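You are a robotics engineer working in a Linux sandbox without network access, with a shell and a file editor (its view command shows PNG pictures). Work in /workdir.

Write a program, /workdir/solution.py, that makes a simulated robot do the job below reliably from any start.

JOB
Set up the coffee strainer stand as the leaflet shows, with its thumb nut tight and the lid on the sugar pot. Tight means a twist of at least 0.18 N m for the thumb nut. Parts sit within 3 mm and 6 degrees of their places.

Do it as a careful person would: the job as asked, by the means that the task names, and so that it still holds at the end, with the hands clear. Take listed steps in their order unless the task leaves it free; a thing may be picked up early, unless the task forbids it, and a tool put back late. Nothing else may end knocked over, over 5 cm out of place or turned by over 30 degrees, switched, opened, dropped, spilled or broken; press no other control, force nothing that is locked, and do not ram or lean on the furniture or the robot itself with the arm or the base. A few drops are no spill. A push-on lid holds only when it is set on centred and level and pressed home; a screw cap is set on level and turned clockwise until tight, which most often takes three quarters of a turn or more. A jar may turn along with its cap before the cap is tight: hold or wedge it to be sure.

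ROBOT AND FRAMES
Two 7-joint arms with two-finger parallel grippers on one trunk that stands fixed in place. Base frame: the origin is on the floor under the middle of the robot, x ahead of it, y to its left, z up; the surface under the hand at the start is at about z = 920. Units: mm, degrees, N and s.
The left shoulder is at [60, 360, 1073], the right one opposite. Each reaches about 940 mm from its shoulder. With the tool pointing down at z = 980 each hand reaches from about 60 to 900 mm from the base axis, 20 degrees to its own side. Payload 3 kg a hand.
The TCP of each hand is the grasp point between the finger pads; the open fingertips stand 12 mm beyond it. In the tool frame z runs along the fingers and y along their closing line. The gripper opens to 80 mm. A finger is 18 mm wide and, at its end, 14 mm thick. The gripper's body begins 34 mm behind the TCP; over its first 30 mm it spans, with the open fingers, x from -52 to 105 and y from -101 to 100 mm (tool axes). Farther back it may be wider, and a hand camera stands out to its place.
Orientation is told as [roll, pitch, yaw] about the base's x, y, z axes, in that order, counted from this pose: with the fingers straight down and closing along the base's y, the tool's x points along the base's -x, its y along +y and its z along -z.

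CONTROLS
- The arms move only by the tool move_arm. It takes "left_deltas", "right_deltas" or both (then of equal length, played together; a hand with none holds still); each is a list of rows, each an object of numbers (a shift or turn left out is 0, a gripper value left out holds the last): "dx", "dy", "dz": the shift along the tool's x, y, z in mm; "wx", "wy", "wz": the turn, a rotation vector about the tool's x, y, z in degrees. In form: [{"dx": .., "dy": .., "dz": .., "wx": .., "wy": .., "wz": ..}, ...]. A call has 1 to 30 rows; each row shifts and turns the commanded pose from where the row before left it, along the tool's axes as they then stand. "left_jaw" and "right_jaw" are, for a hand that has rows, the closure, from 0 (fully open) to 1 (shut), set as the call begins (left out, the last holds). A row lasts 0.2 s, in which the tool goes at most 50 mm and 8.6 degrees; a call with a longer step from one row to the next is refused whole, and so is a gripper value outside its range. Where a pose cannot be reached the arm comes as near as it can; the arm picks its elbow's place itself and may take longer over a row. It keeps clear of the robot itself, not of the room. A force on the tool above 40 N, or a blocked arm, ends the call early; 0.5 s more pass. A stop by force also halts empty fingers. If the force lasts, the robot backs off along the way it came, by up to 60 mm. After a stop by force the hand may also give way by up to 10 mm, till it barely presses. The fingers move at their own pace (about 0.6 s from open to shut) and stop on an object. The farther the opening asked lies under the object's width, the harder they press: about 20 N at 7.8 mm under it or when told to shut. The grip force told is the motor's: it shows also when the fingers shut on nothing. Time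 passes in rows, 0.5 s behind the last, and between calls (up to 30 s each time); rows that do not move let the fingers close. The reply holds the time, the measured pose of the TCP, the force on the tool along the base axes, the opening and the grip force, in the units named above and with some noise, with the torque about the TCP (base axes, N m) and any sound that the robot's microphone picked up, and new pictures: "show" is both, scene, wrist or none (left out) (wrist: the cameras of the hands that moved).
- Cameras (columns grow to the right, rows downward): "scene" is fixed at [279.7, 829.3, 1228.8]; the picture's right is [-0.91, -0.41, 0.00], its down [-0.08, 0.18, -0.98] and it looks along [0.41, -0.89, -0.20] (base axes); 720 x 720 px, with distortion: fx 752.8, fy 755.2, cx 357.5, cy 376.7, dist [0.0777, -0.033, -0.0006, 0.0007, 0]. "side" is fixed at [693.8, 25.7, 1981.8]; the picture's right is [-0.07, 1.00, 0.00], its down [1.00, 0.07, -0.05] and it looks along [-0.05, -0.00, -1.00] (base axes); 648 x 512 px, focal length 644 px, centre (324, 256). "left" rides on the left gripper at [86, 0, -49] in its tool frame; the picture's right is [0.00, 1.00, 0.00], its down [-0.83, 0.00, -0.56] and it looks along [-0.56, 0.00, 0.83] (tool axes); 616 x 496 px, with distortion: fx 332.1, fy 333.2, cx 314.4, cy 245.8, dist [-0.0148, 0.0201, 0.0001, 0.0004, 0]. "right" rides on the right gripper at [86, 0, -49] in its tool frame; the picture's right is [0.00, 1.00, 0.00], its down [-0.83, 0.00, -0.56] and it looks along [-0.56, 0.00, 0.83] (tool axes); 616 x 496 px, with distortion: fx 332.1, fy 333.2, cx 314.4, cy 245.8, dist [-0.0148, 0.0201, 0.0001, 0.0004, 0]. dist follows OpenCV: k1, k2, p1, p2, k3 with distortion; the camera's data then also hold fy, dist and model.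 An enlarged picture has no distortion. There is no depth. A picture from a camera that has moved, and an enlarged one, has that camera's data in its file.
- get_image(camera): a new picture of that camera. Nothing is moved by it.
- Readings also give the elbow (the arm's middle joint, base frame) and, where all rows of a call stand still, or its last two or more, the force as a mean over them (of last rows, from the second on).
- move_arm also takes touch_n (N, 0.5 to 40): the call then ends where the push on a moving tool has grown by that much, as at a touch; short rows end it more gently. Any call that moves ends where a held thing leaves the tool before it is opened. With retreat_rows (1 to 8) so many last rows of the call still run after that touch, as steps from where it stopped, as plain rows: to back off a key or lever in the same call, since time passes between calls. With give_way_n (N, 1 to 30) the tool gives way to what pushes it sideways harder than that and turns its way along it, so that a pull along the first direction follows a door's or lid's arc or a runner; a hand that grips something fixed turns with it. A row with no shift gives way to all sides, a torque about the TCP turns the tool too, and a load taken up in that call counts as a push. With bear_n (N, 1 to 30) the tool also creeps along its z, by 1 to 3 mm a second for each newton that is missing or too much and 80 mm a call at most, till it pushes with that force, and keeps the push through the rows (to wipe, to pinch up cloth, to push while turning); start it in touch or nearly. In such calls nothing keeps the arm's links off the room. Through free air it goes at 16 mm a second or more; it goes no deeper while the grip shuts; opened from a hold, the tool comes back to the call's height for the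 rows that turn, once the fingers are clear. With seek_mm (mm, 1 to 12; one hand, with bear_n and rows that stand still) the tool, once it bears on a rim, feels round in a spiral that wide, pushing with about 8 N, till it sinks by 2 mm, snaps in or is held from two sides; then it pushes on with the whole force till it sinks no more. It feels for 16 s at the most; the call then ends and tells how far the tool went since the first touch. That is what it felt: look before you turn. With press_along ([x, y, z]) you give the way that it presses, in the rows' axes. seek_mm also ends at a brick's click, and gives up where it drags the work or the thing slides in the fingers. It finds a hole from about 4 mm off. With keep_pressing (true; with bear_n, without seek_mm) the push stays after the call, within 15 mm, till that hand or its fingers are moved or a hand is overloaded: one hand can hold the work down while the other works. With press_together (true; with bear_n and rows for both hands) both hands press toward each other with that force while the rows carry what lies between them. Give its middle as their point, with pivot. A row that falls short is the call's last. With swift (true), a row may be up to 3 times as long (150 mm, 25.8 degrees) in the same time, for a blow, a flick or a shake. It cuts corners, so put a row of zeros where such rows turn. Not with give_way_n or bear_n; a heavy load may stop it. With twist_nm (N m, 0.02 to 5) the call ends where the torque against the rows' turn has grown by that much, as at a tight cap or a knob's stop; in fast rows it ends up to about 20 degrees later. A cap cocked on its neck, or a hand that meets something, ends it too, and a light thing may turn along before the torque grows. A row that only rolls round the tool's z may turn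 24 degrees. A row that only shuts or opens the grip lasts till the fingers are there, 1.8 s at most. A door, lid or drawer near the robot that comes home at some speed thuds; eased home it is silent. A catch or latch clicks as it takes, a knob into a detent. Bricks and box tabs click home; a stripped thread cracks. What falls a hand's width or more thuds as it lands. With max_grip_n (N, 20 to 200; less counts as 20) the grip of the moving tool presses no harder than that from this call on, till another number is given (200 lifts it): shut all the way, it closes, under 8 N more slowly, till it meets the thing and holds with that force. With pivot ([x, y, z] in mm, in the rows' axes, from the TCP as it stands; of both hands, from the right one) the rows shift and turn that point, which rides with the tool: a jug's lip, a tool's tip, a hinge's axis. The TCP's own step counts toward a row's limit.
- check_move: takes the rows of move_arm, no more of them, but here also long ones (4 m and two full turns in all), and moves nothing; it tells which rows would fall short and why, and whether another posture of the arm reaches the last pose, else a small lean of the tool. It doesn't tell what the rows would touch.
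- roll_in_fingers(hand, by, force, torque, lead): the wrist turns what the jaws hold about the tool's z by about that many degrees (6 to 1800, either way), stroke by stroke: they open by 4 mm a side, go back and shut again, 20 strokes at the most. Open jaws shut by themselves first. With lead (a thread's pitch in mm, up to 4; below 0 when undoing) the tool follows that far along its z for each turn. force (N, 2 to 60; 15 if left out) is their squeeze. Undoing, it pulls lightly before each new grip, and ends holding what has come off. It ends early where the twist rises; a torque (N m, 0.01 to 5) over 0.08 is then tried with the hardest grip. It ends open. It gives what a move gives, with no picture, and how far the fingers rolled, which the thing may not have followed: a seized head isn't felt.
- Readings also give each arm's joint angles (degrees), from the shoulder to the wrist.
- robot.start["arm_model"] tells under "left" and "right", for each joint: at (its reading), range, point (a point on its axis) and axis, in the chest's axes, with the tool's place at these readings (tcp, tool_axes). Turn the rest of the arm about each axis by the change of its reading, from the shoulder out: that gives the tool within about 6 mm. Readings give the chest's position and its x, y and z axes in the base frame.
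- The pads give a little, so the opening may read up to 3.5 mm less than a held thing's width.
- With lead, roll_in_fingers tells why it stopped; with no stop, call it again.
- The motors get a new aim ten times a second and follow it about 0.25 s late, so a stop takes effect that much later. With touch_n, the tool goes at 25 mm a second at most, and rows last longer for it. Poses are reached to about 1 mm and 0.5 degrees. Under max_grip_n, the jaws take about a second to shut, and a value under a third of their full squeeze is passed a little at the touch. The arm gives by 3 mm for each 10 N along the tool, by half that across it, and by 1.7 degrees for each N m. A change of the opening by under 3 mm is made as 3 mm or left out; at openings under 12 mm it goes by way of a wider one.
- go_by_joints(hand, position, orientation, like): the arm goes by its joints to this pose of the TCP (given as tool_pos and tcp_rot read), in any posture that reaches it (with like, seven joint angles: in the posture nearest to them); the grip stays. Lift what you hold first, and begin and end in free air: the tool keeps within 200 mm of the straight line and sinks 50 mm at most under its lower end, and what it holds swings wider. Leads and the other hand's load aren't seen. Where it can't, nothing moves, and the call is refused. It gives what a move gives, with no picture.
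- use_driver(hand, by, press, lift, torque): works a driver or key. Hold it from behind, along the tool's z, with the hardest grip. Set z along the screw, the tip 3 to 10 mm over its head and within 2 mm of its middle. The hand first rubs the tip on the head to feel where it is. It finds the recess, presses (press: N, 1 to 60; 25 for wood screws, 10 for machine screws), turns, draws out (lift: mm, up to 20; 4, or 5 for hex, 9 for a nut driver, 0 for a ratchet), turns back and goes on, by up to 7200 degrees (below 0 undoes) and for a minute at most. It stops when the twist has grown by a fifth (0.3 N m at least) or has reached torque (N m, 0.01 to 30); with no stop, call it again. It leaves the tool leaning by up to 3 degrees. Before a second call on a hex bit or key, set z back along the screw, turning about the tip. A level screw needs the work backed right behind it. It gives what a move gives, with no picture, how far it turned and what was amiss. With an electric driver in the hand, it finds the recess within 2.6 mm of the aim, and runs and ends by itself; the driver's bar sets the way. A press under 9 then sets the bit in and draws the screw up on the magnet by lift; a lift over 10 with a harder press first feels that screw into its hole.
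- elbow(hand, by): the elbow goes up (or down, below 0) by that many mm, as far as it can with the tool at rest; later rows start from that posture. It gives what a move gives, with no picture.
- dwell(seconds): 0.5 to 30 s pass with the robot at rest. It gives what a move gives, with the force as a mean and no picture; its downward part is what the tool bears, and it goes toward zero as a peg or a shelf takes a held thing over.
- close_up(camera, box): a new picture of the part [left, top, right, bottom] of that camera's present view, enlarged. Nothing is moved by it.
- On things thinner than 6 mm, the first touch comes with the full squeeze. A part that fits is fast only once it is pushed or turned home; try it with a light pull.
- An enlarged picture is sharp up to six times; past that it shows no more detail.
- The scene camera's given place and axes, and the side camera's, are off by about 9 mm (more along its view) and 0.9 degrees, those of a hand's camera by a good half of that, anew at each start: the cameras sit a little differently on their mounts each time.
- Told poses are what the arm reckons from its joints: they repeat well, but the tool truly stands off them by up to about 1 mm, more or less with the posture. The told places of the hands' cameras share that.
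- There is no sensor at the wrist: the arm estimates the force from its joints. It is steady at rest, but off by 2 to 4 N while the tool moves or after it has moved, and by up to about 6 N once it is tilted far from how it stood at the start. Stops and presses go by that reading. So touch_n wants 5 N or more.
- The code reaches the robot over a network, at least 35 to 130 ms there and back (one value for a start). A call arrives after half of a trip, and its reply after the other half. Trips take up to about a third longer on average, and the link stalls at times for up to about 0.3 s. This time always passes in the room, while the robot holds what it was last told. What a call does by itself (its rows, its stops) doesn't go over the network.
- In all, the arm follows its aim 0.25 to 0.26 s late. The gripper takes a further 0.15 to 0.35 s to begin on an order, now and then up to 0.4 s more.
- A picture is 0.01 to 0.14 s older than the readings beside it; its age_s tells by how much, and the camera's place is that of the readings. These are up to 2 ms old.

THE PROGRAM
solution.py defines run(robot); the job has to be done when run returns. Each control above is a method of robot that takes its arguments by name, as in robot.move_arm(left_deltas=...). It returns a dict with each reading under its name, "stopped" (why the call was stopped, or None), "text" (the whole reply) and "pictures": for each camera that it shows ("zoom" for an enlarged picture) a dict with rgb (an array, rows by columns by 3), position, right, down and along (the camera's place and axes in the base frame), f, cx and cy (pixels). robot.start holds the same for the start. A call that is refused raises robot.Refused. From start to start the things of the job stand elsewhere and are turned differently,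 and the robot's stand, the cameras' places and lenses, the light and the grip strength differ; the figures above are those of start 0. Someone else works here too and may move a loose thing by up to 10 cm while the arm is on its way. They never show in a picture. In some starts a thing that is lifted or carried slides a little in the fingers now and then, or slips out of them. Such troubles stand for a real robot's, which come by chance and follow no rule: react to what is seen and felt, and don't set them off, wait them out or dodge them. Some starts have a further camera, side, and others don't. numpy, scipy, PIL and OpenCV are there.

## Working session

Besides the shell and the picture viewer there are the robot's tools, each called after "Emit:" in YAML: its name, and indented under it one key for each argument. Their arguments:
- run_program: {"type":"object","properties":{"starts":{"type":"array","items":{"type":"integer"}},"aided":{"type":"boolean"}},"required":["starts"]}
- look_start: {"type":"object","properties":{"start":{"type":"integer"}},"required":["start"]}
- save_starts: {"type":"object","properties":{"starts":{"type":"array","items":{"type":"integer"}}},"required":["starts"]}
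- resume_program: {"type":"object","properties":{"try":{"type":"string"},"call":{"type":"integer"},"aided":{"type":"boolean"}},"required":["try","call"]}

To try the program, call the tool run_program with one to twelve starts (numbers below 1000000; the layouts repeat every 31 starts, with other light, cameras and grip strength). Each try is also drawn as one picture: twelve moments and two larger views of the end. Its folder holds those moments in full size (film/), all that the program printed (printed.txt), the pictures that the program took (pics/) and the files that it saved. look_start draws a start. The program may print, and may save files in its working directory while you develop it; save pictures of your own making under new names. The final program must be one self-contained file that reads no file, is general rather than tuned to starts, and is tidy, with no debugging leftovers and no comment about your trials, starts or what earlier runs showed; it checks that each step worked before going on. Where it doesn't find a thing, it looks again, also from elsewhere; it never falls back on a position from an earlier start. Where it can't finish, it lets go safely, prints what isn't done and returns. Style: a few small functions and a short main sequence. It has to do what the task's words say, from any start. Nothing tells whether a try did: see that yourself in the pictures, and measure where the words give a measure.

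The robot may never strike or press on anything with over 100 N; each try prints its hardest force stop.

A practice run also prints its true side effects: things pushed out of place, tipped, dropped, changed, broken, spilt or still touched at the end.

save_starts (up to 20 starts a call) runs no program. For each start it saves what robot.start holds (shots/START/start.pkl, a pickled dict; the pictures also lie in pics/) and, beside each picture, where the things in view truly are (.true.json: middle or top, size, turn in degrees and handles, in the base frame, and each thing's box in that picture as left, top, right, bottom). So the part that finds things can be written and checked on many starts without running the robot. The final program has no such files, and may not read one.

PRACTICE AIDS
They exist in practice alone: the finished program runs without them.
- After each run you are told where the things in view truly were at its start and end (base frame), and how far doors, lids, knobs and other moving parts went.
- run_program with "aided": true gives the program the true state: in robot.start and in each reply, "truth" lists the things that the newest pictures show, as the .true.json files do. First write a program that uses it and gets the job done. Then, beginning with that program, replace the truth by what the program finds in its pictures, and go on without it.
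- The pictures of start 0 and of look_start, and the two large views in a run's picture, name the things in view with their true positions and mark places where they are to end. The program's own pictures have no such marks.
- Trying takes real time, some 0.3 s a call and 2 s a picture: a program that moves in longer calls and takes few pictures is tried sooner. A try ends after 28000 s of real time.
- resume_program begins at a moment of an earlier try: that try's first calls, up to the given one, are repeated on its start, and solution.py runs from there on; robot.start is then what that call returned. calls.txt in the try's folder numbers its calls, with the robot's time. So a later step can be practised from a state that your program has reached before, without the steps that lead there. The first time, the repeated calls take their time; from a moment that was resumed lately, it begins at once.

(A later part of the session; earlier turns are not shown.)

```bash
cd /workdir; cat dev/src/4_arm.py dev/src/5_plan.py dev/src/6_arm.py
```

```text
# ---------------------------------------------------------------- the arms' reach and bulk

SIDE = {'left': 1, 'right': -1}
PAD, CAMERA = lift(4), np.array([86, 0, -49])  # the middle of the finger pads and the lens, in the tool's frame
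HAND = np.vstack([loft.skin(9) for loft in (
    Loft((-110, -34), (16, 4), (16, 97)),                     # body
    Loft((-85, -47), 1, (11, 44), at=pose((-40, 0, 0))),      # box on its back
    Loft((-78, -46), 1, (15, 12), at=pose((90, 0, 0))),       # camera
    Loft((0, 60), 6, at=pose((30, 0, -100), pitch=58)),       # its bracket
    Loft((-260, -110), 46),                                   # wrist
    Loft((-150, -110), 30, (0, 58)))])


def posture(hand, tools):
    """For poses of the tool, with the elbow up: the strain (over 1 is too near a limit), the wrist's place and its spin."""
    shoulder, (x, y, z, tcp) = np.array([60, 360 * SIDE[hand], 1073]), np.moveaxis(np.array(tools)[..., :3, :], -1, 0)
    forearm = unit(tcp - 207 * z - shoulder)
    for _ in range(6):
        link = unit(np.cross(z, np.cross(forearm, z)))
        wrist = tcp - 207 * z - 88 * link
        reach, out = norm(wrist - shoulder, axis=-1), unit(wrist - shoulder)
        side = unit(np.cross((0, 0, 1), out))
        dip = np.arccos(((reach ** 2 + 392.8 ** 2 - 326.6 ** 2) / (2 * reach * 392.8)).clip(-1, 1))[..., None] + np.radians(12.1)
        forearm = out * np.cos(dip) - np.cross(out, side) * np.sin(dip)
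    bend, swivel = (np.degrees(np.arccos((a * b).sum(-1).clip(-1, 1))) for a, b in ((forearm, z), (np.cross(link, z), side)))
    spin = wrap(np.degrees(np.arctan2(-(link * y).sum(-1), -(link * x).sum(-1))) + 45 * SIDE[hand])
    strains = (reach - 620) / 88, (420 - reach) / 90, (45 - bend) / 38, (swivel - 60) / 45, (abs(spin) - 100) / 45
    return np.max(strains, axis=0).clip(0), wrist, spin


def angles(hand, tool):
    """Yaw, pitch and roll of the tool, with the yaw in the turn that the wrist's range allows."""
    roll, pitch, yaw = Rotation.from_matrix((tool @ DOWN)[:3, :3]).as_euler('xyz', degrees=True)
    near = posture(hand, tool)[2] - 45 * SIDE[hand] + np.degrees(np.arctan2(tool[1, 3] - 360 * SIDE[hand], tool[0, 3] - 60))
    return np.array([near + wrap(yaw - near), pitch, roll])


def line(corners, step):
    """Tool poses along straight lines through corners (x, y, z, yaw, pitch, roll); what is held level stays level."""
    poses = []
    for a, b in zip(corners, corners[1:]):
        count = int(np.ceil(max(norm((b - a)[:3]) / step, norm((b - a)[3:]) / 6.5, 1e-6)))
        poses += [pose(p[:3], *p[3:]) @ DOWN for p in np.linspace(a, b, count + 1)[1:]]
    return poses


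def viewpoint(target, distance, yaw, slope):
    """The tool's pose from which its camera looks at a point, along a yaw and down by a slope."""
    tool = pose(yaw=yaw, pitch=slope - 56) @ DOWN
    return pose(target - apply(tool, CAMERA + distance * np.array([-.56, 0, .83]))) @ tool


def bulk(hand, tool, gap):
    """Points of the hand, and the middle of the wrist joint."""
    return apply(tool, np.vstack([HAND, *fingers(gap)])), posture(hand, tool)[1]


def clearance(scene, hand, tool, gap, without=(), load=np.zeros((0, 3))):
    """How far the hand and its load (points in the tool's frame) keep from the things, and from the table."""
    points, wrist = bulk(hand, tool, gap)
    points = np.vstack([points, apply(tool, load)])
    things = min(scene.distance(points, 30, without).min(), scene.distance(wrist[None], 100, without)[0] - 65)
    return things, min(points[:, 2].min(), wrist[2] - 65) - scene.table


# ---------------------------------------------------------------- choosing grips

Grip = namedtuple('Grip', 'tool width cost')  # the tool's pose in the part's frame; the cost of seating the part by it
Part = namedtuple('Part', 'support seat depth catch play grips rests')
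Move = namedtuple('Move', 'hand grip goal final cost')
TILTS, HEADINGS = (0, 15, 25, 35, 45, -15, -30), range(0, 360, 15)
STANDOFF = 75


def grip(place, tilt, width, cost=np.inf, roll=0):
    """A grip with the pads at a place, closing along its y. A tilt above 0 raises the camera."""
    return Grip(place @ pose(roll=roll) @ pose(pitch=tilt) @ DOWN @ inv(PAD), width, cost)


def lean(tilt):
    """Upright hands are best, and a raised camera is better than a lowered one."""
    return (tilt / (60 if tilt > 0 else 30)) ** 2


def above(level, tilt):
    """The height of the pads' middle at which the fingertips just clear a level."""
    return level + 2.5 + 8 * np.cos(np.radians(tilt)) + 9.5 * abs(np.sin(np.radians(tilt)))


def round_grips(level, width, headings=(0,)):
    """Grips across an upright round part, with the fingertips above a level."""
    return [grip(pose((0, 0, above(level, tilt)), yaw), tilt, width, lean(tilt)) for yaw, tilt in product(headings, TILTS)]


def righting_grips(middle, reach, width, headings=(0,)):
    """Grips across a fallen round part, up to `reach` from its middle toward the end that the hand is at."""
    return [grip(pose((0, 0, middle + reach * np.cos(np.radians(tilt))), yaw), side * tilt, width)
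            for yaw, side, tilt in product(headings, (1, -1), (45, 60, 75, 90, 105, 120, 135, 165))]


def post_grips():
    """Slanted grips can stand the post up; the others serve to shift it on the table."""
    return [grip(pose((11 - above(0, 90 + tilt), 0, z)), tilt, 22, abs(z - 104) / 40 + abs(tilt + 50) / 60)
            for tilt, z in product((-45, -50, -60), (104, 94, 84))] + \
           [grip(pose((-4, 0, z), pitch=-90) @ pose(yaw=yaw), tilt, 22)
            for yaw, tilt, z in product((0, 180), (0, 25), (88, 70, 106, 55, 120))]


def ring_grips():
    """Grips across the tongue can set the arm on the post; those on the ring's wall serve to shift it."""
    return [grip(pose((0, -8, above(0, tilt)), yaw), tilt, 32, lean(tilt)) for yaw, tilt in product((90, 270), TILTS)] + \
           [grip(RING_SPOT @ pose(yaw=yaw) @ pose((0, 34.5, above(0, tilt)), flip), tilt, 11)
            for yaw, flip, tilt in product(range(45, 316, 30), (0, 180), (0, 20, 35))]


def handle_grips():
    """The camera measures the strainer best from the side of its rim."""
    return [grip(pose((60, 0, 11), yaw), tilt, 12, lean(tilt) + (roll / 50) ** 2 + yaw / 180, roll)
            for yaw, tilt, roll in product((0, 180), TILTS, range(-180, 180, 15))]


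# In the leaflet's order. `seat` is in the support's frame; a part overlaps its support by `depth`, closely by `catch`.
# It is on its seat if it is off by less than `play` in mm and twice that in degrees. `rests` are other ways to lay it down.
ON_SIDE = pose(roll=90)
PARTS = {
    'post': Part('base', POST_SPOT @ lift(7), 21, 21, 5, post_grips(), []),
    'mug': Part('base', MUG_SPOT @ pose((0, 0, 23), 200), 5, 5, 2.6,
                round_grips(33, 56, HEADINGS) + righting_grips(29, 20, 56, HEADINGS),
                [ON_SIDE @ pose(yaw=-31.5), ON_SIDE @ pose(yaw=211.5)]),
    'pot': Part('base', POT_SPOT @ lift(23), 5, 5, 2.6, round_grips(20, 50) + righting_grips(23, 10, 50), [ON_SIDE]),
    'lid': Part('pot', lift(38.6), 7, 7, 2.6, round_grips(12, 14) + righting_grips(8.5, 0, 50), [pose(roll=55)]),
    'ring arm': Part('post', lift(156), 28, 13, 5, ring_grips(), []),
    'nut': Part('post', lift(176), 8, 8, 5, round_grips(0, 26.3) + righting_grips(8, 9, 26.3), [ON_SIDE]),
    'strainer': Part('ring arm', RING_SPOT @ lift(14), 58, 8, 2.6, handle_grips(), []),
}


def seat(scene, name):
    return scene.at[PARTS[name].support] @ PARTS[name].seat


def hover(name):
    """How high a part is lifted before it goes sideways."""
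    return PARTS[name].depth + 22


def leeway(scene, hand, name, tool, grip):
    """The least clearance of the barely open hand on its ways to and from a grip; 0 if it would touch anything."""
    gap, least = grip.width + 6, np.inf
    for back in map(lift, (0, -20, -45, -STANDOFF)):
        things, table = clearance(scene, hand, tool @ back, gap, [name])
        if min(things, table + 1) < 1.5 or THINGS[name].distance(bulk(hand, grip.tool @ back, gap)[0], 5).min() < 1.5:
            return 0
        least = min(least, things)
    return least * (clearance(scene, hand, lift(hover(name)) @ tool, gap, [name])[0] > 1.5)


def efforts(scene, hand, name, tools):
    """What it costs an arm to work at poses of the tool; infinite where it can't."""
    strain = np.max([posture(hand, T)[0] for T in (tools, tools @ lift(-STANDOFF), lift(hover(name)) @ tools)], axis=0)
    lowest = (tools[..., 2, :3] @ HAND[ConvexHull(HAND).vertices].T).min(-1) + tools[..., 2, 3]
    return np.where((strain < 1) & (lowest > scene.table + 3), strain ** 2 + strain ** 6 + (1 + tools[..., 2, 2]) / 2, np.inf)


def stages(scene, name):
    """Free places where a part can be laid down for another grip, each with its cost; the cheapest come first."""
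    thing, found = THINGS[name], []
    rests = [thing.rest, *map(thing.lying, PARTS[name].rests)]
    spots = [(*spot, scene.table) for spot in product(range(450, 750, 60), range(-240, 400, 60))]
    for kind, spot, turn in product(range(len(rests)), [scene.at['beaker'][:3, 3]] if name == 'strainer' else spots, spins(12)):
        place = pose(spot) @ turn @ rests[kind]
        if scene.distance(apply(place, thing.skin), 30, [name] + ['beaker'] * (name == 'strainer')).min() >= 30:
            found.append((place, .3 + .5 * (kind > 0) + norm(spot - scene.at[name][:3, 3]) / 1000))
    return sorted(found, key=lambda stage: stage[1])


def cheapest(costs):
    """The cheapest chain from place 0 to place 1, as pairs (place, hold), given the costs of holding the part at the places."""
    onward = np.where(np.arange(len(costs)) == 1, 0, np.inf)
    for _ in range(5):
        held = (costs + onward[:, None]).min(0)
        onward = np.minimum(onward, (costs + held).min(1) + 1)
    chain, place = [], 0
    while place != 1 and onward[place] < np.inf:
        hold = np.argmin(costs[place] + held)
        chain += [(place, hold), (place := np.argmin(costs[:, hold] + onward), hold)]
    return chain


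def first_move(scene, name, goal, failed=(), stops=()):
    """The first move of the easiest way to a goal, or None. `failed` lists hands and poses that led to trouble."""
    grips, turns = PARTS[name].grips, THINGS[name].turns
    places, holds = np.array([scene.at[name], goal, *(place for place, _ in stops)]), list(product(SIDE, grips))
    tools = (places[:, None] @ turns)[:, :, None] @ np.array([grip.tool for grip in grips])
    costs = np.concatenate([efforts(scene, hand, name, tools) +
                            sum(norm((tools - tool)[..., :3, :3], axis=(3, 4)) < .6 for other, tool in failed if other == hand)
                            for hand in SIDE], axis=2)
    costs[1] += [grip.cost for _, grip in holds]
    costs[2:] += np.reshape([cost for _, cost in stops], (-1, 1, 1))
    least, checked = costs.min(1), set()
    while chain := [(p, np.argmin(costs[p, :, h]), h) for p, h in cheapest(least)]:
        if checked.issuperset(chain):
            (_, taken, h), (p, put, _) = chain[:2]
            hand, grip = holds[h]
            return Move(hand, grip._replace(tool=turns[taken] @ grip.tool), places[p] @ turns[put] @ inv(turns[taken]),
                        p == 1, sum(costs[link] for link in chain))
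        for p, t, h in set(chain) - checked:  # what stands near the hand is reckoned only for chains that come into question
            hand, grip = holds[h]
            room = leeway(scene, hand, name, places[p] @ turns[t] @ grip.tool, grip)
            costs[p, t, h] += max(0, 3 / room - .2) if room else np.inf
            least[p, h] = costs[p, :, h].min()
        checked.update(chain)


def plan(scene, name, failed=()):
    """The next move of a part: to its seat, or else to a place from which it is easier to bring there."""
    move = first_move(scene, name, seat(scene, name), failed)
    return move if move and move.cost < 5 else first_move(scene, name, seat(scene, name), failed, stages(scene, name))


# ---------------------------------------------------------------- one arm

class Arm:
    """An arm, its camera, and the part that it holds."""

    def __init__(self, robot, hand, scene):
        self.robot, self.hand, self.scene, self.camera = robot, hand, scene, Camera()
        self.load, self.hold, self.origin = None, EYE, EYE  # the part's name, its pose in the tool's frame, and where the tool took it
        self.read(robot.start)
        self.easy_joints = self.joints

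    def read(self, reply):
        roll, pitch, yaw = reply[self.hand + '_tcp_rot']
        self.tool = pose(reply[self.hand + '_tool_pos'], yaw, pitch, roll) @ DOWN
        self.gap, self.torque = reply[self.hand + '_finger_gap'], reply[self.hand + '_wrist_torque']
        self.joints = reply[self.hand + '_joint angles']
        if self.load and (self.gap < 4 or 'left the tool' in reply['text']):
            name, self.load = self.load, None
            del self.scene.at[name]
            raise Trouble(f'the {name} has slipped out of the fingers')
        if self.load:
            self.scene.at[self.load] = self.tool @ self.hold

    def send(self, poses, **options):
        """Goes through poses, one a row. Tells whether it got to the end."""
        for first in range(0, len(poses), 30):
            batch = poses[first:first + 30]
            rows = [dict(zip(('dx', 'dy', 'dz', 'wx', 'wy', 'wz'), step_to(a, b).tolist()))
                    for a, b in zip([self.tool, *batch], batch)]
            reply = self.robot.move_arm(**{self.hand + '_deltas': rows}, **options)
            self.read(reply)
            if reply['stopped'] or norm(step_to(self.tool, batch[-1])) > 10:
                return False
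        return True

    def open_to(self, gap):
        self.send([self.tool], **{self.hand + '_jaw': float(np.clip(1 - gap / 80, 0, 1))})

    def let_go(self, gap):
        """Opens the fingers a little, draws them back, and opens them wide."""
        self.load = None
        self.open_to(gap)
        self.slide(self.tool @ lift(-STANDOFF), 10)
        self.open_to(80)

    def corner(self, tool):
        return np.r_[tool[:3, 3], angles(self.hand, tool)]

    def slide(self, goal, step=25, **options):
        """Goes straight to a pose. Tells whether it got there."""
        return self.send(line([self.corner(self.tool), self.corner(goal)], step), **options)

    def room(self, tool):
        load = apply(self.hold, THINGS[self.load].skin) if self.load else np.zeros((0, 3))
        return min(clearance(self.scene, self.hand, tool, self.gap, [self.load], load))

    def route(self, goal):
        """Poses that lead to the goal within reach and clear of all things: straight, or else higher and nearer."""
        start, end = self.corner(self.tool), self.corner(goal)
        room = min(20, self.room(self.tool) - 2, self.room(goal) - 2)
        strain = max(1, *posture(self.hand, [self.tool, goal])[0]) + .1
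        detours = [[start, end]]
        for rise, pull in product((0, 50, 100, 160, 220), (0, .15, .3)):
            a, b = start.copy(), end.copy()
            a[2] = b[2] = max(start[2], end[2]) + rise
            pulled = [np.r_[c[:2] + pull * ((60, 360 * SIDE[self.hand]) - c[:2]), c[2:]] for c in (a, b)]
            detours += [[start, a, *pulled, b, end], [start, *pulled, end], [start, a, pulled[1], end], [start, pulled[0], b, end]]
        for corners in detours:
            poses = line(corners, 30 if self.load else 40)
            if posture(self.hand, poses)[0].max() < strain and all(self.room(tool) >= room for tool in poses):
                return poses
        raise Trouble(f'the {self.hand} arm finds no clear way')

    def aim(self, goal, held=EYE):
        """Takes out the last half millimetre by which the tool, or a pose held in it, misses the goal."""
        for _ in range(4):
            miss = step_to(self.tool @ held, goal @ held)
            if norm(miss[:3]) < .35 and norm(miss[3:]) < .4:
                break
            self.send([self.tool @ held @ nudge(.6 * miss) @ inv(held)])

    def feel_in(self):
        """Presses the held part down lightly and feels round with it till it sinks."""
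        down = (-self.tool[2, :3]).tolist()
        self.read(self.robot.move_arm(**{self.hand + '_deltas': [{}, {}]}, bear_n=6, seek_mm=3, press_along=down))

    def travel(self, goal):
        if not self.send(self.route(goal)):
            raise Trouble(f'the {self.hand} arm was stopped on its way')

    def look(self):
        picture = self.robot.get_image(camera=self.hand)['pictures'][self.hand]
        return View(picture, self.camera, self.tool, self.gap, self.scene.table)

    def look_from(self, tool):
        """Takes a picture from a pose, or from as near to it as the arm reaches with ease."""
        inward = unit(np.array([60 - tool[0, 3], 360 * SIDE[self.hand] - tool[1, 3], 0]))
        poses = [pose(inward * distance) @ tool for distance in range(0, 300, 15)]
        self.travel(poses[np.argmin(posture(self.hand, poses)[0].clip(.8))])
        return self.look()

    def viewpoints(self, target, distance):
        """Easy poses from which the camera has a free line of sight toward a place."""
        tools = [viewpoint(target, distance, yaw, slope) for yaw, slope in product(range(0, 360, 20), (42, 56, 72))]
        return [tool for tool in tools if posture(self.hand, tool)[0] < .8 and self.room(tool) > 25 and
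                self.scene.distance(np.linspace(apply(tool, CAMERA), target, 30)[:18], 10).min() >= 10]

    def look_round(self, tools, count):
        """Takes pictures from those of the poses that lie farthest apart."""
        eyes = np.array([apply(tool, CAMERA) for tool in tools])
        chosen = [np.argmax(norm(eyes - eyes.mean(0), axis=1))]
        while len(chosen) < count:
            chosen.append(np.argmax(norm(eyes[:, None] - eyes[chosen], axis=2).min(1)))
        tools = sorted((tools[k] for k in chosen), key=lambda tool: angles(self.hand, tool)[0])
        ends = [norm(self.corner(tool) - self.corner(self.tool)) for tool in (tools[0], tools[-1])]
        return [self.look_from(tool) for tool in (tools if ends[0] < ends[1] else tools[::-1])]

    def park(self):
        """Goes out of the way, and unwinds the shoulder if it has wound up."""
        place = [420, 450 * SIDE[self.hand], self.scene.table + 340]
        if norm(step_to(self.tool, pose(place) @ DOWN)) > 15:
            self.travel(pose(place) @ DOWN)
        if abs(self.joints[2]) > 70:
            with suppress(self.robot.Refused):
                self.read(self.robot.go_by_joints(hand=self.hand, position=place, orientation=[0, 0, 0], like=self.easy_joints))
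```

```bash
cd /workdir; cat dev/src/7_job.py
```

```text
# ---------------------------------------------------------------- turning the nut

PITCH, THREAD = 1, 6  # the nut's lead, and how far it runs down the stud
TIGHT = .2            # N m


def stroke_plan(scene, nut):
    """The hand, grip, first heading and span that allow the longest easy strokes about the nut."""
    plans = []
    for hand, grip in product(SIDE, round_grips(0, 26.3)):
        tools = nut @ spins(len(HEADINGS)) @ grip.tool
        strains = posture(hand, tools)[0]
        free = np.array([strain < .95 and leeway(scene, hand, 'nut', tool, grip) > 0 for strain, tool in zip(strains, tools)])
        for first, count in product(range(len(tools)), range(3, 14, 2)):
            span = np.arange(first, first + count) % len(tools)
            if free[span].all():
                cost = 6 / (count - 1) + grip.cost + strains[span].max() ** 2
                plans.append((cost, hand, grip, HEADINGS[first], HEADINGS.step * (count - 1)))
    if not plans:
        raise Trouble('no hand can turn the nut')
    return min(plans, key=lambda plan: plan[0])[1:]


class Strokes:
    """A hand that turns the nut: it grips, turns clockwise through a span, opens and swings back."""

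    def __init__(self, arm, nut, grip, low, span):
        self.arm, self.nut, self.grip, self.low, self.high, self.span = arm, nut, grip, low, low + span, span
        self.clear = grip.width + 14

    def tool(self, heading, height=0):
        return self.nut @ pose((0, 0, height), heading) @ self.grip.tool

    def swing(self, start, end, height=0, step=7.5):
        if not self.arm.send([self.tool(heading, height) for heading in np.linspace(start, end, 2 + int(abs(end - start) / step))[1:]]):
            raise Trouble('the hand was stopped at the nut')

    def stroke(self, height, step):
        self.arm.open_to(0)
        self.swing(self.high, self.low, height, step)
        self.arm.open_to(self.clear)
        self.swing(self.low, self.high, height)

    def torques(self, gap):
        """The torque on the hand at short steps of a tightening turn that spans one flat of the knurl."""
        self.arm.open_to(gap)
        headings, torques = self.high - np.arange(3, min(self.span, 45), 3), []
        for heading in headings:
            self.arm.send([self.tool(heading)] * 3)
            torques.append(self.arm.torque[2])
        self.arm.open_to(self.clear)
        self.swing(headings[-1], self.high)
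        return np.array(torques)

    def run_down(self):
        """Runs the nut down the stud and turns on till it is tight. Returns the twist that it withstands."""
        for turned in np.arange(0, THREAD / PITCH + .5, self.span / 360):
            self.stroke(max(0, THREAD / 2 - turned * PITCH), 7.5)
        idle = self.torques(self.clear)
        for _ in range(4):
            for _ in range(0, 180, self.span):
                self.stroke(0, 3)
            twist = np.convolve(self.torques(0) - idle, np.ones(3) / 3, 'valid').max()
            if twist > TIGHT:
                return twist
        raise Trouble('the nut does not get tight')


# ---------------------------------------------------------------- keeping track of the things

OVERVIEWS = (580, 200, 0, 72), (700, 170, -160, 88)  # aim of the left camera in x and y, its yaw and slope; the right mirrors it
SPARE_VIEWS = (780, 330, -90, 70), (450, 250, -90, 80), (520, 0, -30, 60)
BASE_VIEWS = (20, 0, 230, -180, 85), (-30, 0, 230, -90, 55), (0, 40, 300, 45, 60), (0, 0, 240, 0, 45)


class Eyes:
    """Finds and measures the things with the two arms' cameras, and knows which parts are on their seats."""

    def __init__(self, robot):
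        self.scene, self.seated = Scene(), []
        self.arms = {hand: Arm(robot, hand, self.scene) for hand in SIDE}

    def use(self, hand):
        """The arm to work with, once the other is out of its way."""
        for other in self.arms.values():
            if other.hand != hand:
                other.park()
        return self.arms[hand]

    def overview(self, hand, aims):
        arm, side = self.use(hand), SIDE[hand]
        arm.open_to(80)
        return [arm.look_from(viewpoint((x, y * side, self.scene.table), 410, yaw * side, slope)) for x, y, yaw, slope in aims]

    def circle(self, target, distance, count):
        """Views of a place from several sides, taken by the arm that gets round it best."""
        options = {hand: arm.viewpoints(target, distance) for hand, arm in self.arms.items()}
        hand = max(options, key=lambda hand: len(options[hand]))
        return self.use(hand).look_round(options[hand], count) if options[hand] else []

    def calibrate(self, hand):
        """Learns how a camera sits on its hand from views of the base. Returns views of the table."""
        scene, arm, side, views = self.scene, self.arms[hand], SIDE[hand], self.overview(hand, OVERVIEWS)
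        if not (scene.search('base', views, UNCALIBRATED) or scene.search('base', self.overview(hand, SPARE_VIEWS), UNCALIBRATED)):
            raise Trouble('the base is not to be seen')
        views += [arm.look_from(viewpoint(scene.at['base'][:3, 3] + (x, y * side, 28), distance, yaw * side, slope))
                  for x, y, distance, yaw, slope in BASE_VIEWS]
        fit = max((scene.fit('base', scene.at['base'] @ turn, views, (10, 10, 1, .02, .02, 5) + MOUNT, 8) for turn in spins(2)),
                  key=lambda fit: fit.share)
        if not fit.share > .55:
            raise Trouble('the views of the base do not agree')
        scene.at['base'], arm.camera.mount = fit.pose, arm.camera.mount @ fit.mount
        return views[:3]

    def survey(self):
        """Calibrates the cameras and looks for the things as they are laid out. Tells whether all parts were found."""
        views, missing = [view for hand in SIDE for view in self.calibrate(hand)], ['leaflet', *PARTS]
        for hand in (None, *SIDE):
            views += self.overview(hand, SPARE_VIEWS) if hand and missing else []
            missing = [name for name in missing if not self.scene.search(name, views)]
        self.note_beaker()
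        return not set(missing) & set(PARTS)

    def look_again(self):
        """Finds whatever is no longer where it was."""
        scene, views = self.scene, [view for hand in SIDE for view in self.overview(hand, OVERVIEWS)]
        base = scene.at['base']
        if scene.likeness('base', base, views) < .5 and scene.search('base', views):
            self.carry_along(base)
        for name in PARTS:
            if name not in self.seated and (name not in scene.at or scene.likeness(name, scene.at[name], views) < .55):
                self.find(name, views)
        self.note_beaker()
        self.inspect()

    def find(self, name, views):
        """Looks closely at the places where a part may have got to, however it lies, till it is found."""
        scene, thing = self.scene, THINGS[name]
        former = [scene.at.pop(name)] if name in scene.at else []
        for hand in (None, *SIDE):
            views = views + (self.overview(hand, SPARE_VIEWS) if hand else [])
            for spot in scene.spots(name, views):
                close = self.circle(spot, 220 + norm(thing.high - thing.low) / 2, 4)
                spot = min(scene.spots(name, close + views) or [spot], key=lambda other: norm(other - spot))
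                if close and scene.settle(name, former + scene.tumble(name, spot, close), close):
                    return

    def note_beaker(self):
        """The beaker stands under the strainer as long as that hangs in it."""
        place = self.scene.at.get('strainer', EYE) @ inv(THINGS['strainer'].rest)
        if abs(place[2, 3] - self.scene.table) < 6 and place[2, 2] > .95:
            self.scene.at['beaker'] = pose((*place[:2, 3], self.scene.table))

    def carry_along(self, base):
        """Lets the seated parts follow the base from its former pose."""
        for name in self.seated:
            self.scene.at[name] = self.scene.at['base'] @ inv(base) @ self.scene.at[name]

    def measure(self, name, views, slack, axes=None):
        """Corrects a thing's pose from views that show it; the search for its edges widens till most of them are found."""
        former = self.scene.at[name]
        fit = self.scene.fit(name, former, views, slack, 3, axes)
        for reach in (7, 14):
            if fit.share < .75:
                wider = self.scene.fit(name, former, views, np.multiply(slack, reach / 3), reach, axes)
                fit = wider if wider.share > fit.share + .05 else fit
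        if fit.share < .45:
            self.seated = [other for other in self.seated if other != name]
            raise Trouble(f'the {name} is not where it should be')
        self.scene.at[name] = fit.pose
        if name == 'base':
            self.carry_along(former)

    def miss(self, name):
        """By how many mm and degrees a part is off its seat. The nut may be anywhere on its thread."""
        goal, thing = seat(self.scene, name), THINGS[name]
        self.scene.at[name] = min(self.scene.at[name] @ thing.turns, key=lambda T: norm(step_to(goal, T)[3:]))
        miss = step_to(goal, self.scene.at[name])
        miss[2] -= np.clip(miss[2], -THREAD, 0) * (name == 'nut')
        return norm(miss[:3]), norm(miss[3:5] if thing.round else miss[3:])

    def inspect(self):
        """Measures the stand from several sides, and notes which parts are on their seats."""
        views = self.circle(apply(self.scene.at['base'], np.array([-10, 0, 110 if 'lid' in self.seated else 70])), 300, 3)
        self.measure('base', views, STEADY)
        seated = []
        for name, part in PARTS.items():
            if name in self.scene.at and part.support in ('base', *seated) and self.miss(name)[0] < 20:
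                self.measure(name, views, LOOSE)
                distance, angle = self.miss(name)
                seated += [name] * bool(distance < part.play and angle < 2 * part.play)
        self.seated = seated

    def check_surroundings(self, view):
        for name in set(self.scene.at) - {'beaker', 'leaflet', *self.seated}:
            share = self.scene.colour_share(name, self.scene.at[name], view)
            if share is not None and share < .2:
                raise Trouble(f'the {name} has been moved')

    def watch(self, arm, support=None):
        """Measures the held part and what it goes onto in one picture."""
        view = arm.look()
        self.measure(arm.load, [view], IN_HAND, arm.tool @ PAD)
        arm.hold = inv(arm.tool) @ self.scene.at[arm.load]
        if support:
            self.measure(support, [view], STEADY)


# ---------------------------------------------------------------- the job

STEPS = 'survey', 'recover', 'make_room', 'post', 'mug', 'pot', 'lid', 'ring arm', 'nut', 'tighten', 'straighten', 'strainer'
TRIES = 12


class Job:
    """The steps of the job. A step that is a part's name brings that part to its seat; the others are methods."""

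    def __init__(self, robot):
        self.eyes, self.done, self.failed = Eyes(robot), set(), {name: [] for name in PARTS}
        self.scene = self.eyes.scene

    def to_do(self):
        return [step for step in STEPS if step not in self.done and step not in self.eyes.seated]

    def do(self, step):
        if step in PARTS:
            self.bring(step)
        else:
            getattr(self, step)()
            self.done.add(step)

    def survey(self):
        if self.eyes.survey():
            self.done.add('recover')

    def recover(self):
        self.withdraw()
        self.eyes.look_again()

    def withdraw(self):
        """Puts back what a hand still holds, and takes the hands away."""
        for arm in self.eyes.arms.values():
            if arm.load:
                arm.slide(lift(hover(arm.load)) @ arm.tool, 8)
                arm.travel(lift(hover(arm.load)) @ arm.origin)
                arm.slide(lift(-2) @ arm.origin, 2, touch_n=8)
            if arm.gap < 75:
                arm.let_go(arm.gap + 8)
        for arm in self.eyes.arms.values():
            arm.park()

    def make_room(self):
        """Moves aside any part that no hand would get at once the earlier parts stand in their places."""
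        future = Scene()
        future.at.update(self.scene.at)
        for name in PARTS:
            if name in self.scene.at and not plan(future, name):
                places = [place for place, _ in stages(self.scene, name) if norm((place - self.scene.at['base'])[:2, 3]) > 190]
                move = next(filter(None, (first_move(self.scene, name, place) for place in places[:60])), None)
                self.carry(name, move, None)
            future.at[name] = seat(future, name)

    def bring(self, name):
        if name not in self.scene.at:
            raise Trouble(f'the {name} is not to be seen')
        move = plan(self.scene, name, self.failed[name])
        self.carry(name, move, PARTS[name].support if move and move.final else None)
        if move.final:
            self.scene.at[name] = seat(self.scene, name)
            self.eyes.inspect()

    def carry(self, name, move, support):
        """Picks a part up and puts it onto a support, or else onto the table."""
        if not move:
            raise Trouble(f'no grip is found for the {name}')
        self.failed[name] += [(move.hand, place @ move.grip.tool) for place in (self.scene.at[name], move.goal)]
        goal = inv(self.scene.at.get(support, EYE)) @ move.goal
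        arm = self.grasp(name, move)
        arm.load, arm.hold, arm.origin = name, inv(move.grip.tool), arm.tool
        if not arm.slide(lift(hover(name)) @ arm.tool, 8):
            raise Trouble(f'the {name} does not come up')
        self.eyes.watch(arm)
        self.put(arm, support, goal)
        arm.let_go(self.opening(arm, name, arm.tool, move.grip))
        self.scene.at[name] = self.scene.at.get(support, EYE) @ goal
        del self.failed[name][-2:]

    def opening(self, arm, name, tool, grip):
        """A gap that shares out the free room between the inside and the outside of the fingers."""
        return grip.width + 6 + np.clip(leeway(self.scene, arm.hand, name, tool, grip) - 3, 0, 12)

    def grasp(self, name, move):
        """Looks at a part again and again on the way in, and shuts the fingers on it. Returns the arm."""
        eyes, arm = self.eyes, self.eyes.use(move.hand)

        def tool(back=0):
            return self.scene.at[name] @ move.grip.tool @ lift(-back)

        arm.open_to(80)
        for back in (2 * STANDOFF, STANDOFF):
            view = arm.look_from(tool(back))
            eyes.check_surroundings(view)
            eyes.measure(name, [view], ON_TABLE)
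        arm.open_to(self.opening(arm, name, tool(), move.grip))
        for back in (STANDOFF / 2, 0):
            if not arm.slide(tool(back), 4, touch_n=9):
                raise Trouble(f'the fingers met something on their way to the {name}')
            eyes.measure(name, [arm.look()], np.minimum(ON_TABLE, STEADY))
        if norm(step_to(arm.tool, tool())[:3]) > 3:
            raise Trouble(f'the {name} has shifted')
        arm.aim(tool())
        arm.open_to(0)
        if abs(arm.gap + .7 - move.grip.width) > 3:
            raise Trouble(f'the fingers have no hold on the {name}')
        return arm

    def put(self, arm, support, place):
        """Lowers the held part onto a place, given in its support's frame, and tries again while it stands too high."""
        name, catch = arm.load, PARTS[arm.load].catch

        def goal():
            return self.scene.at.get(support, EYE) @ place

        arm.travel(lift(hover(name)) @ goal() @ inv(arm.hold))
        self.eyes.watch(arm, support)
        for trial in range(5):
            arm.slide(lift(catch + 5) @ goal() @ inv(arm.hold), 4, touch_n=9)
            self.eyes.watch(arm, support)
            tool = goal() @ inv(arm.hold)
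            arm.aim(lift(catch + 3) @ tool, arm.hold)
            if trial and support:
                arm.feel_in()
            arm.slide(lift(tool[2, 3] - arm.tool[2, 3] - 3) @ arm.tool, 1.2, touch_n=8)
            self.eyes.watch(arm)
            height = self.scene.at[name][2, 3] - goal()[2, 3]
            if -3.5 < height < (2 if support else 4):
                return
            arm.slide(lift(catch + 5 - height) @ arm.tool, 4)
        raise Trouble(f'the {name} does not go in')

    def tighten(self):
        scene = self.scene
        upright = seat(scene, 'post') @ PARTS['nut'].seat
        nut = pose((*(scene.at['nut'] + upright)[:2, 3] / 2, upright[2, 3] - THREAD))
        scene.at['ring arm'] = seat(scene, 'ring arm')
        hand, *strokes = stroke_plan(scene, nut)
        arm = self.eyes.use(hand)
        strokes = Strokes(arm, nut, *strokes)
        arm.travel(strokes.tool(strokes.high, THREAD / 2) @ lift(-STANDOFF))
        arm.open_to(strokes.clear)
        if not arm.slide(strokes.tool(strokes.high, THREAD / 2), 4, touch_n=9):
            raise Trouble('the fingers met something on their way to the nut')
        print(f'The nut withstands a twist of {strokes.run_down():.2f} N m.')
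        arm.let_go(strokes.clear)
        scene.at['nut'] = seat(scene, 'nut') @ lift(-THREAD)

    def straighten(self):
        """Turns the ring arm, which the nut has dragged round with the post, back in line with the base."""
        move = first_move(self.scene, 'ring arm', self.scene.at['ring arm'])
        if move:
            arm = self.grasp('ring arm', move)
            ring = self.scene.at['ring arm']
            self.scene.at['ring arm'] = ring @ pose(yaw=step_to(ring, self.scene.at['base'])[5])
            arm.aim(self.scene.at['ring arm'] @ inv(ring) @ arm.tool)
            arm.let_go(self.opening(arm, 'ring arm', arm.tool, move.grip))
        self.eyes.inspect()


def run(robot):
    job, tries = Job(robot), Counter()
    while job.to_do() and tries[step := job.to_do()[0]] < TRIES:
        tries[step] += 1
        try:
            job.do(step)
        except (Trouble, robot.Refused) as trouble:
            print(f'Trouble: {trouble}.')
            job.done.discard('recover')
    with suppress(Trouble, robot.Refused):
        job.withdraw()
    left = [step for step in job.to_do() if step != 'recover']
    print('Not done: ' + ', '.join(left) if left else 'The stand is set up.')
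```

```bash
cd /workdir; cat dev/debug.py dev/log.sh dev/sub.py dev/lib.py dev/x_tw.py dev/t_cal2.py; ls runs
```

```text
# ================= practice-only logging
import pickle, traceback, time as _t
np.set_printoptions(suppress=True, linewidth=170, precision=1)
_REC=[]; _STATE={}; _RESUME=None; _NAME={'soapstone base':'base','square post':'post','enamel mug':'mug','sugar pot':'pot','sugar pot lid':'lid','ring arm':'ring arm','coffee strainer':'strainer','thumb nut':'nut','drip beaker':'beaker','coffee stand leaflet':'leaflet'}
_S={'time':0,'truth':{},'n':0,'calls':0}
import builtins as _b
_LOG=[]; _ALL={}
def print(*a): _LOG.append(' '.join(map(str,a)))
def _verdict():
    if 'base' not in _ALL: return ''
    b=_ALL['base']; B=pose((*b['centre'][:2],920),b['yaw']); out=[]
    want={'post':((-40,47,99),None),'mug':((-50.8,-27.9,52),200),'pot':((60,-15,45.8),None),'lid':((60,-15,76.1),None),'ring arm':((-40,0,170),0),'nut':((-40,47,185),None),'strainer':((-5.5,-24,156.5),0)}
    for n,(p,y) in want.items():
        t=_ALL.get(n)
        if t: out.append('%s %s t%d%s'%(n[:4],np.round(apply(inv(B),np.array(t['centre']))-p).astype(int).tolist(),t['tilt'],'' if y is None else ' y%d'%wrap(t['yaw']-b['yaw']-y)))
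    return ' | '.join(out).replace(', ',',')
def _call(r,kw):
    try: return r.move_arm(**kw)
    except r.Refused as e: print('  !! refused',e); raise
class _Robot:
    def __init__(s,r): s.r=r; s.start=r.start
    def __getattr__(s,k): return getattr(s.r,k)
    def move_arm(s,**kw):
        r=_call(s.r,kw); _S['time']=r['time_s']; _S['calls']+=1
        h='left' if 'left_deltas' in kw else 'right'
        if r['stopped'] or 'reach' in r['text'] or 'sound' in r['text'].lower() or 'heard' in r['text']:
            keys=('time_s','tool_pos','tcp_rot','wrist_','finger_','joint','elbow','chest','mean force')
            print('    call',_S['calls'],'STOP',[l.split('; the commanded')[0].replace('the force on the tool changed by as much as was asked','touch')[:200] for l in r['text'].split('\n') if not any(k in l.split(':')[0] for k in keys)],r[h+'_tool_pos'],r[h+'_wrist_force'],r[h+'_finger_gap'])
        _S['last']=r
        return r
    def go_by_joints(s,**kw):
        print('  !! unwind'); r=s.r.go_by_joints(**kw); _S['calls']+=1; return r
    def get_image(s,camera):
        r=s.r.get_image(camera=camera); _S['pic']=r['pictures'][camera]; _S['calls']+=1
        _S['truth']={_NAME.get(t['name'],t['name']):t for t in r.get('truth',[])}; _ALL.update(_S['truth'])
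        return r
_look=Arm.look
def _l(s):
    v=_look(s); v.n=len(_REC); _REC.append(dict(hand=s.hand,pic=_S['pic'],tool=s.tool,gap=s.gap,at=dict(s.scene.at),load=s.load,truth=_S['truth'],cam=s.camera,fits=[])); return v
Arm.look=_l
_measure=Eyes.measure
_MID={'base':(0,0,14),'post':(0,0,92),'mug':(11,0,29),'pot':(0,0,22.8),'lid':(0,0,14.5),'ring arm':(0,-47,7),'nut':(0,0,8),'strainer':(34.5,0,-20.5)}
def _err(name,N):
    t=_S['truth'].get(name)
    return ('err',apply(N,np.array(_MID[name],float))-t['centre'],'tilt',round(float(np.degrees(np.arccos(np.clip(N[2,2],-1,1))))),t['tilt']) if t else ()
def _m(s,name,views,slack,axes=None):
    T=s.scene.at[name]; shares=[]; fit=s.scene.fit
    def f(*a): r=fit(*a); shares.append(round(r.share,2)); return r
    s.scene.fit=f
    try: _measure(s,name,views,slack,axes)
    finally:
        del s.scene.fit
        N=s.scene.at[name]
        if views:
            _REC[views[-1].n]['fits'].append((name,T,N,slack,axes))
            print('    v%d%s %-8s'%(views[-1].n,'*'*(len(views)>1),name),np.array(shares).tolist(),'at',N[:3,3],'moved',np.r_[N[:3,3]-T[:3,3],Rotation.from_matrix(N[:3,:3]@T[:3,:3].T).as_rotvec(degrees=True)],*_err(name,N))
Eyes.measure=_m
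_settle=Scene.settle
def _st(s,name,guesses,views):
    r=_settle(s,name,guesses,views); print('  settle',name,[v.n for v in views],r,*((s.at[name][:3,3],*_err(name,s.at[name])) if r else (_ALL.get(name,{}).get('centre'),))); return r
Scene.settle=_st
_insp=Eyes.inspect
def _in(s):
    _insp(s); print('  inspect',{n:np.round(s.miss(n),1).tolist() for n in PARTS if n in s.scene.at and PARTS[n].support in s.scene.at and s.miss(n)[0]<20},len(s.seated))
Eyes.inspect=_in
def _trace(cls,name,show=lambda *a:''):
    f=getattr(cls,name)
    def g(s,*a,**k):
        print('[%d s, call %d]'%(_S['time'],_S['calls']),name,show(s,*a))
        _STATE[_S['calls']]=_STATE.get(_S['calls']) or dict(at=dict(s.scene.at),done=set(s.done),seated=list(s.eyes.seated),arms={h:(a.camera.mount,a.camera.tint,a.load,a.hold,a.origin,a.easy_joints) for h,a in s.eyes.arms.items()})
        return f(s,*a,**k)
    setattr(cls,name,g)
_trace(Job,'carry',lambda s,n,p,sup:(n,p.hand,sup,round(float(p.cost),2),angles(p.hand,s.scene.at[n]@p.grip.tool).round().tolist(),angles(p.hand,p.goal@p.grip.tool).round().tolist(),p.goal[:3,3].round().tolist()) if p else n)
_trace(Job,'do',lambda s,n:n); _trace(Job,'put')
_sp=stroke_plan
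def stroke_plan(*a): r=_sp(*a); print('    strokes',r[0],angles(r[0],r[1].tool).round(),r[2:]); return r
_conv=np.convolve
def _c(a,*r): print('    twist',np.round(a,2).tolist()); return _conv(a,*r)
np.convolve=_c
_aim=Arm.aim
def _a(s,goal,held=EYE):
    c=_S['calls']; _aim(s,goal,held); print('    aim',_S['calls']-c,(s.tool@held)[:3,3]-(goal@held)[:3,3],'q',_S['last'][s.hand+'_joint angles'])
Arm.aim=_a
_ti=Trouble.__init__
def _tr(s,*a): print('  !! [%d s, call %d]'%(_S['time'],_S['calls']),*a); _ti(s,*a)
Trouble.__init__=_tr
_run=run
def run(robot):
    t=_t.process_time()
    if _RESUME:
        import glob
        init=Job.__init__
        def _init(job,robot):
            init(job,robot)
            st=pickle.load(open(glob.glob('/workdir/runs/%s*/state.pkl'%_RESUME[0])[0],'rb'))[_RESUME[1]]; _S['calls']=_RESUME[1]
            job.scene.at.update(st['at']); job.done=st['done']; job.eyes.seated=st['seated']
            for h,a in job.eyes.arms.items(): a.camera.mount,a.camera.tint,a.load,a.hold,a.origin,a.easy_joints=st['arms'][h]
            _RESUME[2](job)
        Job.__init__=_init
    try: _run(_Robot(robot))
    except Exception: _b.print(traceback.format_exc()[-900:])
    finally:
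        for r in _REC: r['cam']=(r['cam'].mount,r['cam'].tint)
        pickle.dump(_STATE,open('state.pkl','wb')); pickle.dump(_REC,open('rec.pkl','wb')); open('log.txt','w').write('\n'.join(_LOG)+'\n')
        _b.print('\n'.join(l.strip()[:150] for l in _LOG if '!!' in l or 'Error' in l or l.startswith(('Not','The nut','Trouble: ref','  settle')))[-1200:]); _b.print(_verdict(),'cpu %.0f s, %d pictures'%(_t.process_time()-t,len(_REC)))
#!/bin/bash
f=$(ls -d /workdir/runs/$1*|head -1)/log.txt
if [ -n "$3" ]; then sed -n "/$2/,/$3/p" $f; else sed -n "/${2:-.}/,\$p" $f; fi | sed 's/  */ /g; s/\[ /[/g; s/ \]/]/g; s/-0\. /0 /g; s/\. / /g' | cut -c1-220
import glob
def sub(a,b):
    hits=[f for f in sorted(glob.glob('/workdir/dev/src/[1-9]_*.py')) if a in open(f).read()]
    assert len(hits)==1 and open(hits[0]).read().count(a)==1,(a,hits)
    s=open(hits[0]).read(); open(hits[0],'w').write(s.replace(a,b))
def between(a,z,b):
    hits=[f for f in sorted(glob.glob('/workdir/dev/src/[1-9]_*.py')) if a in open(f).read()]
    assert len(hits)==1 and open(hits[0]).read().count(a)==1,(a,hits)
    s=open(hits[0]).read(); i=s.index(a); j=s.index(z,i+len(a)) if z else len(s); open(hits[0],'w').write(s[:i]+b+s[j:])
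import sys,time,pickle,glob,json,os
exec(''.join(open(f).read() for f in sorted(glob.glob('/workdir/dev/src/[1-9]_*.py'))))
sys.path.insert(0,'/workdir/dev')
from mont import mont
np.set_printoptions(suppress=True,linewidth=170,precision=2)
NAME={'soapstone base':'base','square post':'post','enamel mug':'mug','sugar pot':'pot','sugar pot lid':'lid','ring arm':'ring arm','coffee strainer':'strainer','thumb nut':'nut','drip beaker':'beaker','coffee stand leaflet':'leaflet'}
def truth_pose(t):
    n=NAME[t['name']]; c=np.array(t['centre'],float); y=t['yaw']; c[2]=920.
    T=pose(c,y)
    if n=='post': T=pose(c,y+180)@THINGS[n].rest
    if n=='mug': T=T@pose((-11,0,0))
    if n=='ring arm': T=T@pose((0,47,0))
    if n=='strainer': T=T@pose((-34.5,0,70))
    if n=='leaflet': T=T@pose((0,-96,0))
    return n,T
def yaw_of(T): return np.degrees(np.arctan2(T[1,0],T[0,0]))
def draw(scene,view,names=None,poses=None):
    im=cv2.cvtColor(cv2.cvtColor(view.lab/np.float32([1,1.5,1.5]),cv2.COLOR_Lab2RGB),cv2.COLOR_RGB2BGR); im=np.uint8(im.clip(0,1)*255)
    im[~view.open]//=2
    im=cv2.resize(im,None,fx=2,fy=2,interpolation=cv2.INTER_CUBIC)
    for n in names or scene.at:
        T=(poses or scene.at)[n]
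        for v,p,t in scene.marks(n,T,[view]):
            for u in view.pixels(apply(T,p)): cv2.circle(im,(int((u[0]*2+.5)*16),int((u[1]*2+.5)*16)),20,(0,255,0),-1,cv2.LINE_AA,4)
    return im
def load_survey(f):
    recs,truth=pickle.load(open(f,'rb')); cams={h:Camera() for h in SIDE}
    V={h:[View(p,cams[h],tool,gap,920) for hh,p,tool,gap in recs if hh==h] for h in SIDE}
    return V,cams,dict(truth_pose(t) for t in truth.values())
def load_rec(run):
    R=pickle.load(open(glob.glob('/workdir/runs/%s*/rec.pkl'%run)[0],'rb'))
    return R
def rview(r):
    c=Camera(); c.mount,c.tint=r['cam']; v=View(r['pic'],c,r['tool'],r['gap'],920); s=Scene(); s.at=dict(r['at']); return v,s
def load_state(run,call=None):
    S=pickle.load(open(glob.glob('/workdir/runs/%s*/state.pkl'%run)[0],'rb'))
    if call is None: return S
    s=Scene(); s.at=dict(S[call]['at']); return s,S[call]

def _exp(job):
    scene=job.scene; robot=job.eyes.arms['left'].robot
    upright = seat(scene, 'post') @ PARTS['nut'].seat
    nut = pose((*(scene.at['nut'] + upright)[:2, 3] / 2, upright[2, 3] - THREAD))
    hand, *st = stroke_plan(scene, nut); arm=job.eyes.use(hand); s=Strokes(arm,nut,*st)
    arm.travel(s.tool(s.high)@lift(-75)); arm.open_to(s.clear); arm.slide(s.tool(s.high),4)
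    def rd(n=3):
        arm.read(robot.move_arm(**{hand+'_deltas':[{}]*n})); r=_S['last']; return np.r_[r[hand+'_wrist_torque'][2]*100,r[hand+'_finger_force'],r[hand+'_finger_gap']]
    def yaw(): arm.look(); return _S['truth']['nut']['yaw'],_S['truth'].get('post',{}).get('yaw')
    yaw(); D=[]
    def go(tag,a):
        arm.send([s.tool(a)]*3); r=_S['last']; t={_NAME.get(x['name']):x for x in r.get('truth',[])}
        D.append((tag,a,angles(hand,arm.tool)[0],r[hand+'_wrist_torque'][2],arm.gap,t['nut']['yaw'] if 'nut' in t else np.nan,t['post']['yaw'] if 'post' in t else np.nan))
    h=265; s.swing(s.high,h)
    for k in range(7):
        for grip in (0,1):
            arm.open_to(0 if grip else s.clear)
            for a in range(h+3,h+61,3): go(grip*2,a)
            if grip: _b.print(yaw(),end=' ')
            for a in range(h+57,h-1,-3): go(grip*2+1,a)
            if grip: _b.print(yaw())
    pickle.dump(D,open('tw.pkl','wb'))
    raise SystemExit
_RESUME=('025_start47',460,_exp)
exec(open('/workdir/dev/lib.py').read())
rng=np.random.default_rng(int(sys.argv[1]))
for f in sorted(glob.glob('runs/02[45]*/rec.pkl'))[int(sys.argv[1])::2]:
    R=pickle.load(open(f,'rb')); t=[r['truth']['base'] for r in R[:6] if 'base' in r['truth']][0]; out=f[5:16]
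    for k in (0,6):
      for trial in (1,):
        cam=Camera(); cam.mount=R[k]['cam'][0]@nudge(rng.normal(size=6)*[7,7,7,.8,.8,.8]) if trial else EYE; V=[View(r['pic'],cam,r['tool'],r['gap'],920) for r in R[k:k+6]]
        if len({r['hand'] for r in R[k:k+6]})>1: continue
        sc=Scene(); t0=time.time()
        if not any(sc.search('base',[v],UNCALIBRATED) for v in V[1::-1]): out+=' | NOBASE'; continue
        fit=max((sc.fit('base',sc.at['base']@turn,V,(10,10,1,.02,.02,5)+MOUNT,20) for turn in spins(2)),key=lambda f:f.share)
        out+=' | %.2f e%.1f y%.1f'%(fit.share,norm(fit.pose[:2,3]-t['centre'][:2]),wrap(yaw_of(fit.pose)-t['yaw']))
    print(out,'%.0fs'%(time.time()-t0),flush=True)
003_start0
004_start0
005_start0
006_start0
007_start0
008_start0
009_start0
010_start0
011_start0
012_start0
013_start0
014_start0
015_start0
016_start31
016_start32
016_start33
016_start34
016_start35
016_start36
016_start37
016_start38
016_start39
016_start40
016_start41
016_start42
017_start32
017_start34
018_start32
018_start33
019_start33
020_start33
021_start33
022_start33
023_start34
023_start35
024_start36
024_start37
024_start38
024_start39
024_start40
024_start41
024_start42
024_start43
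025_start37
025_start39
025_start40
025_start41
025_start47
025_start59
026_start47
027_start47
028_start47
```

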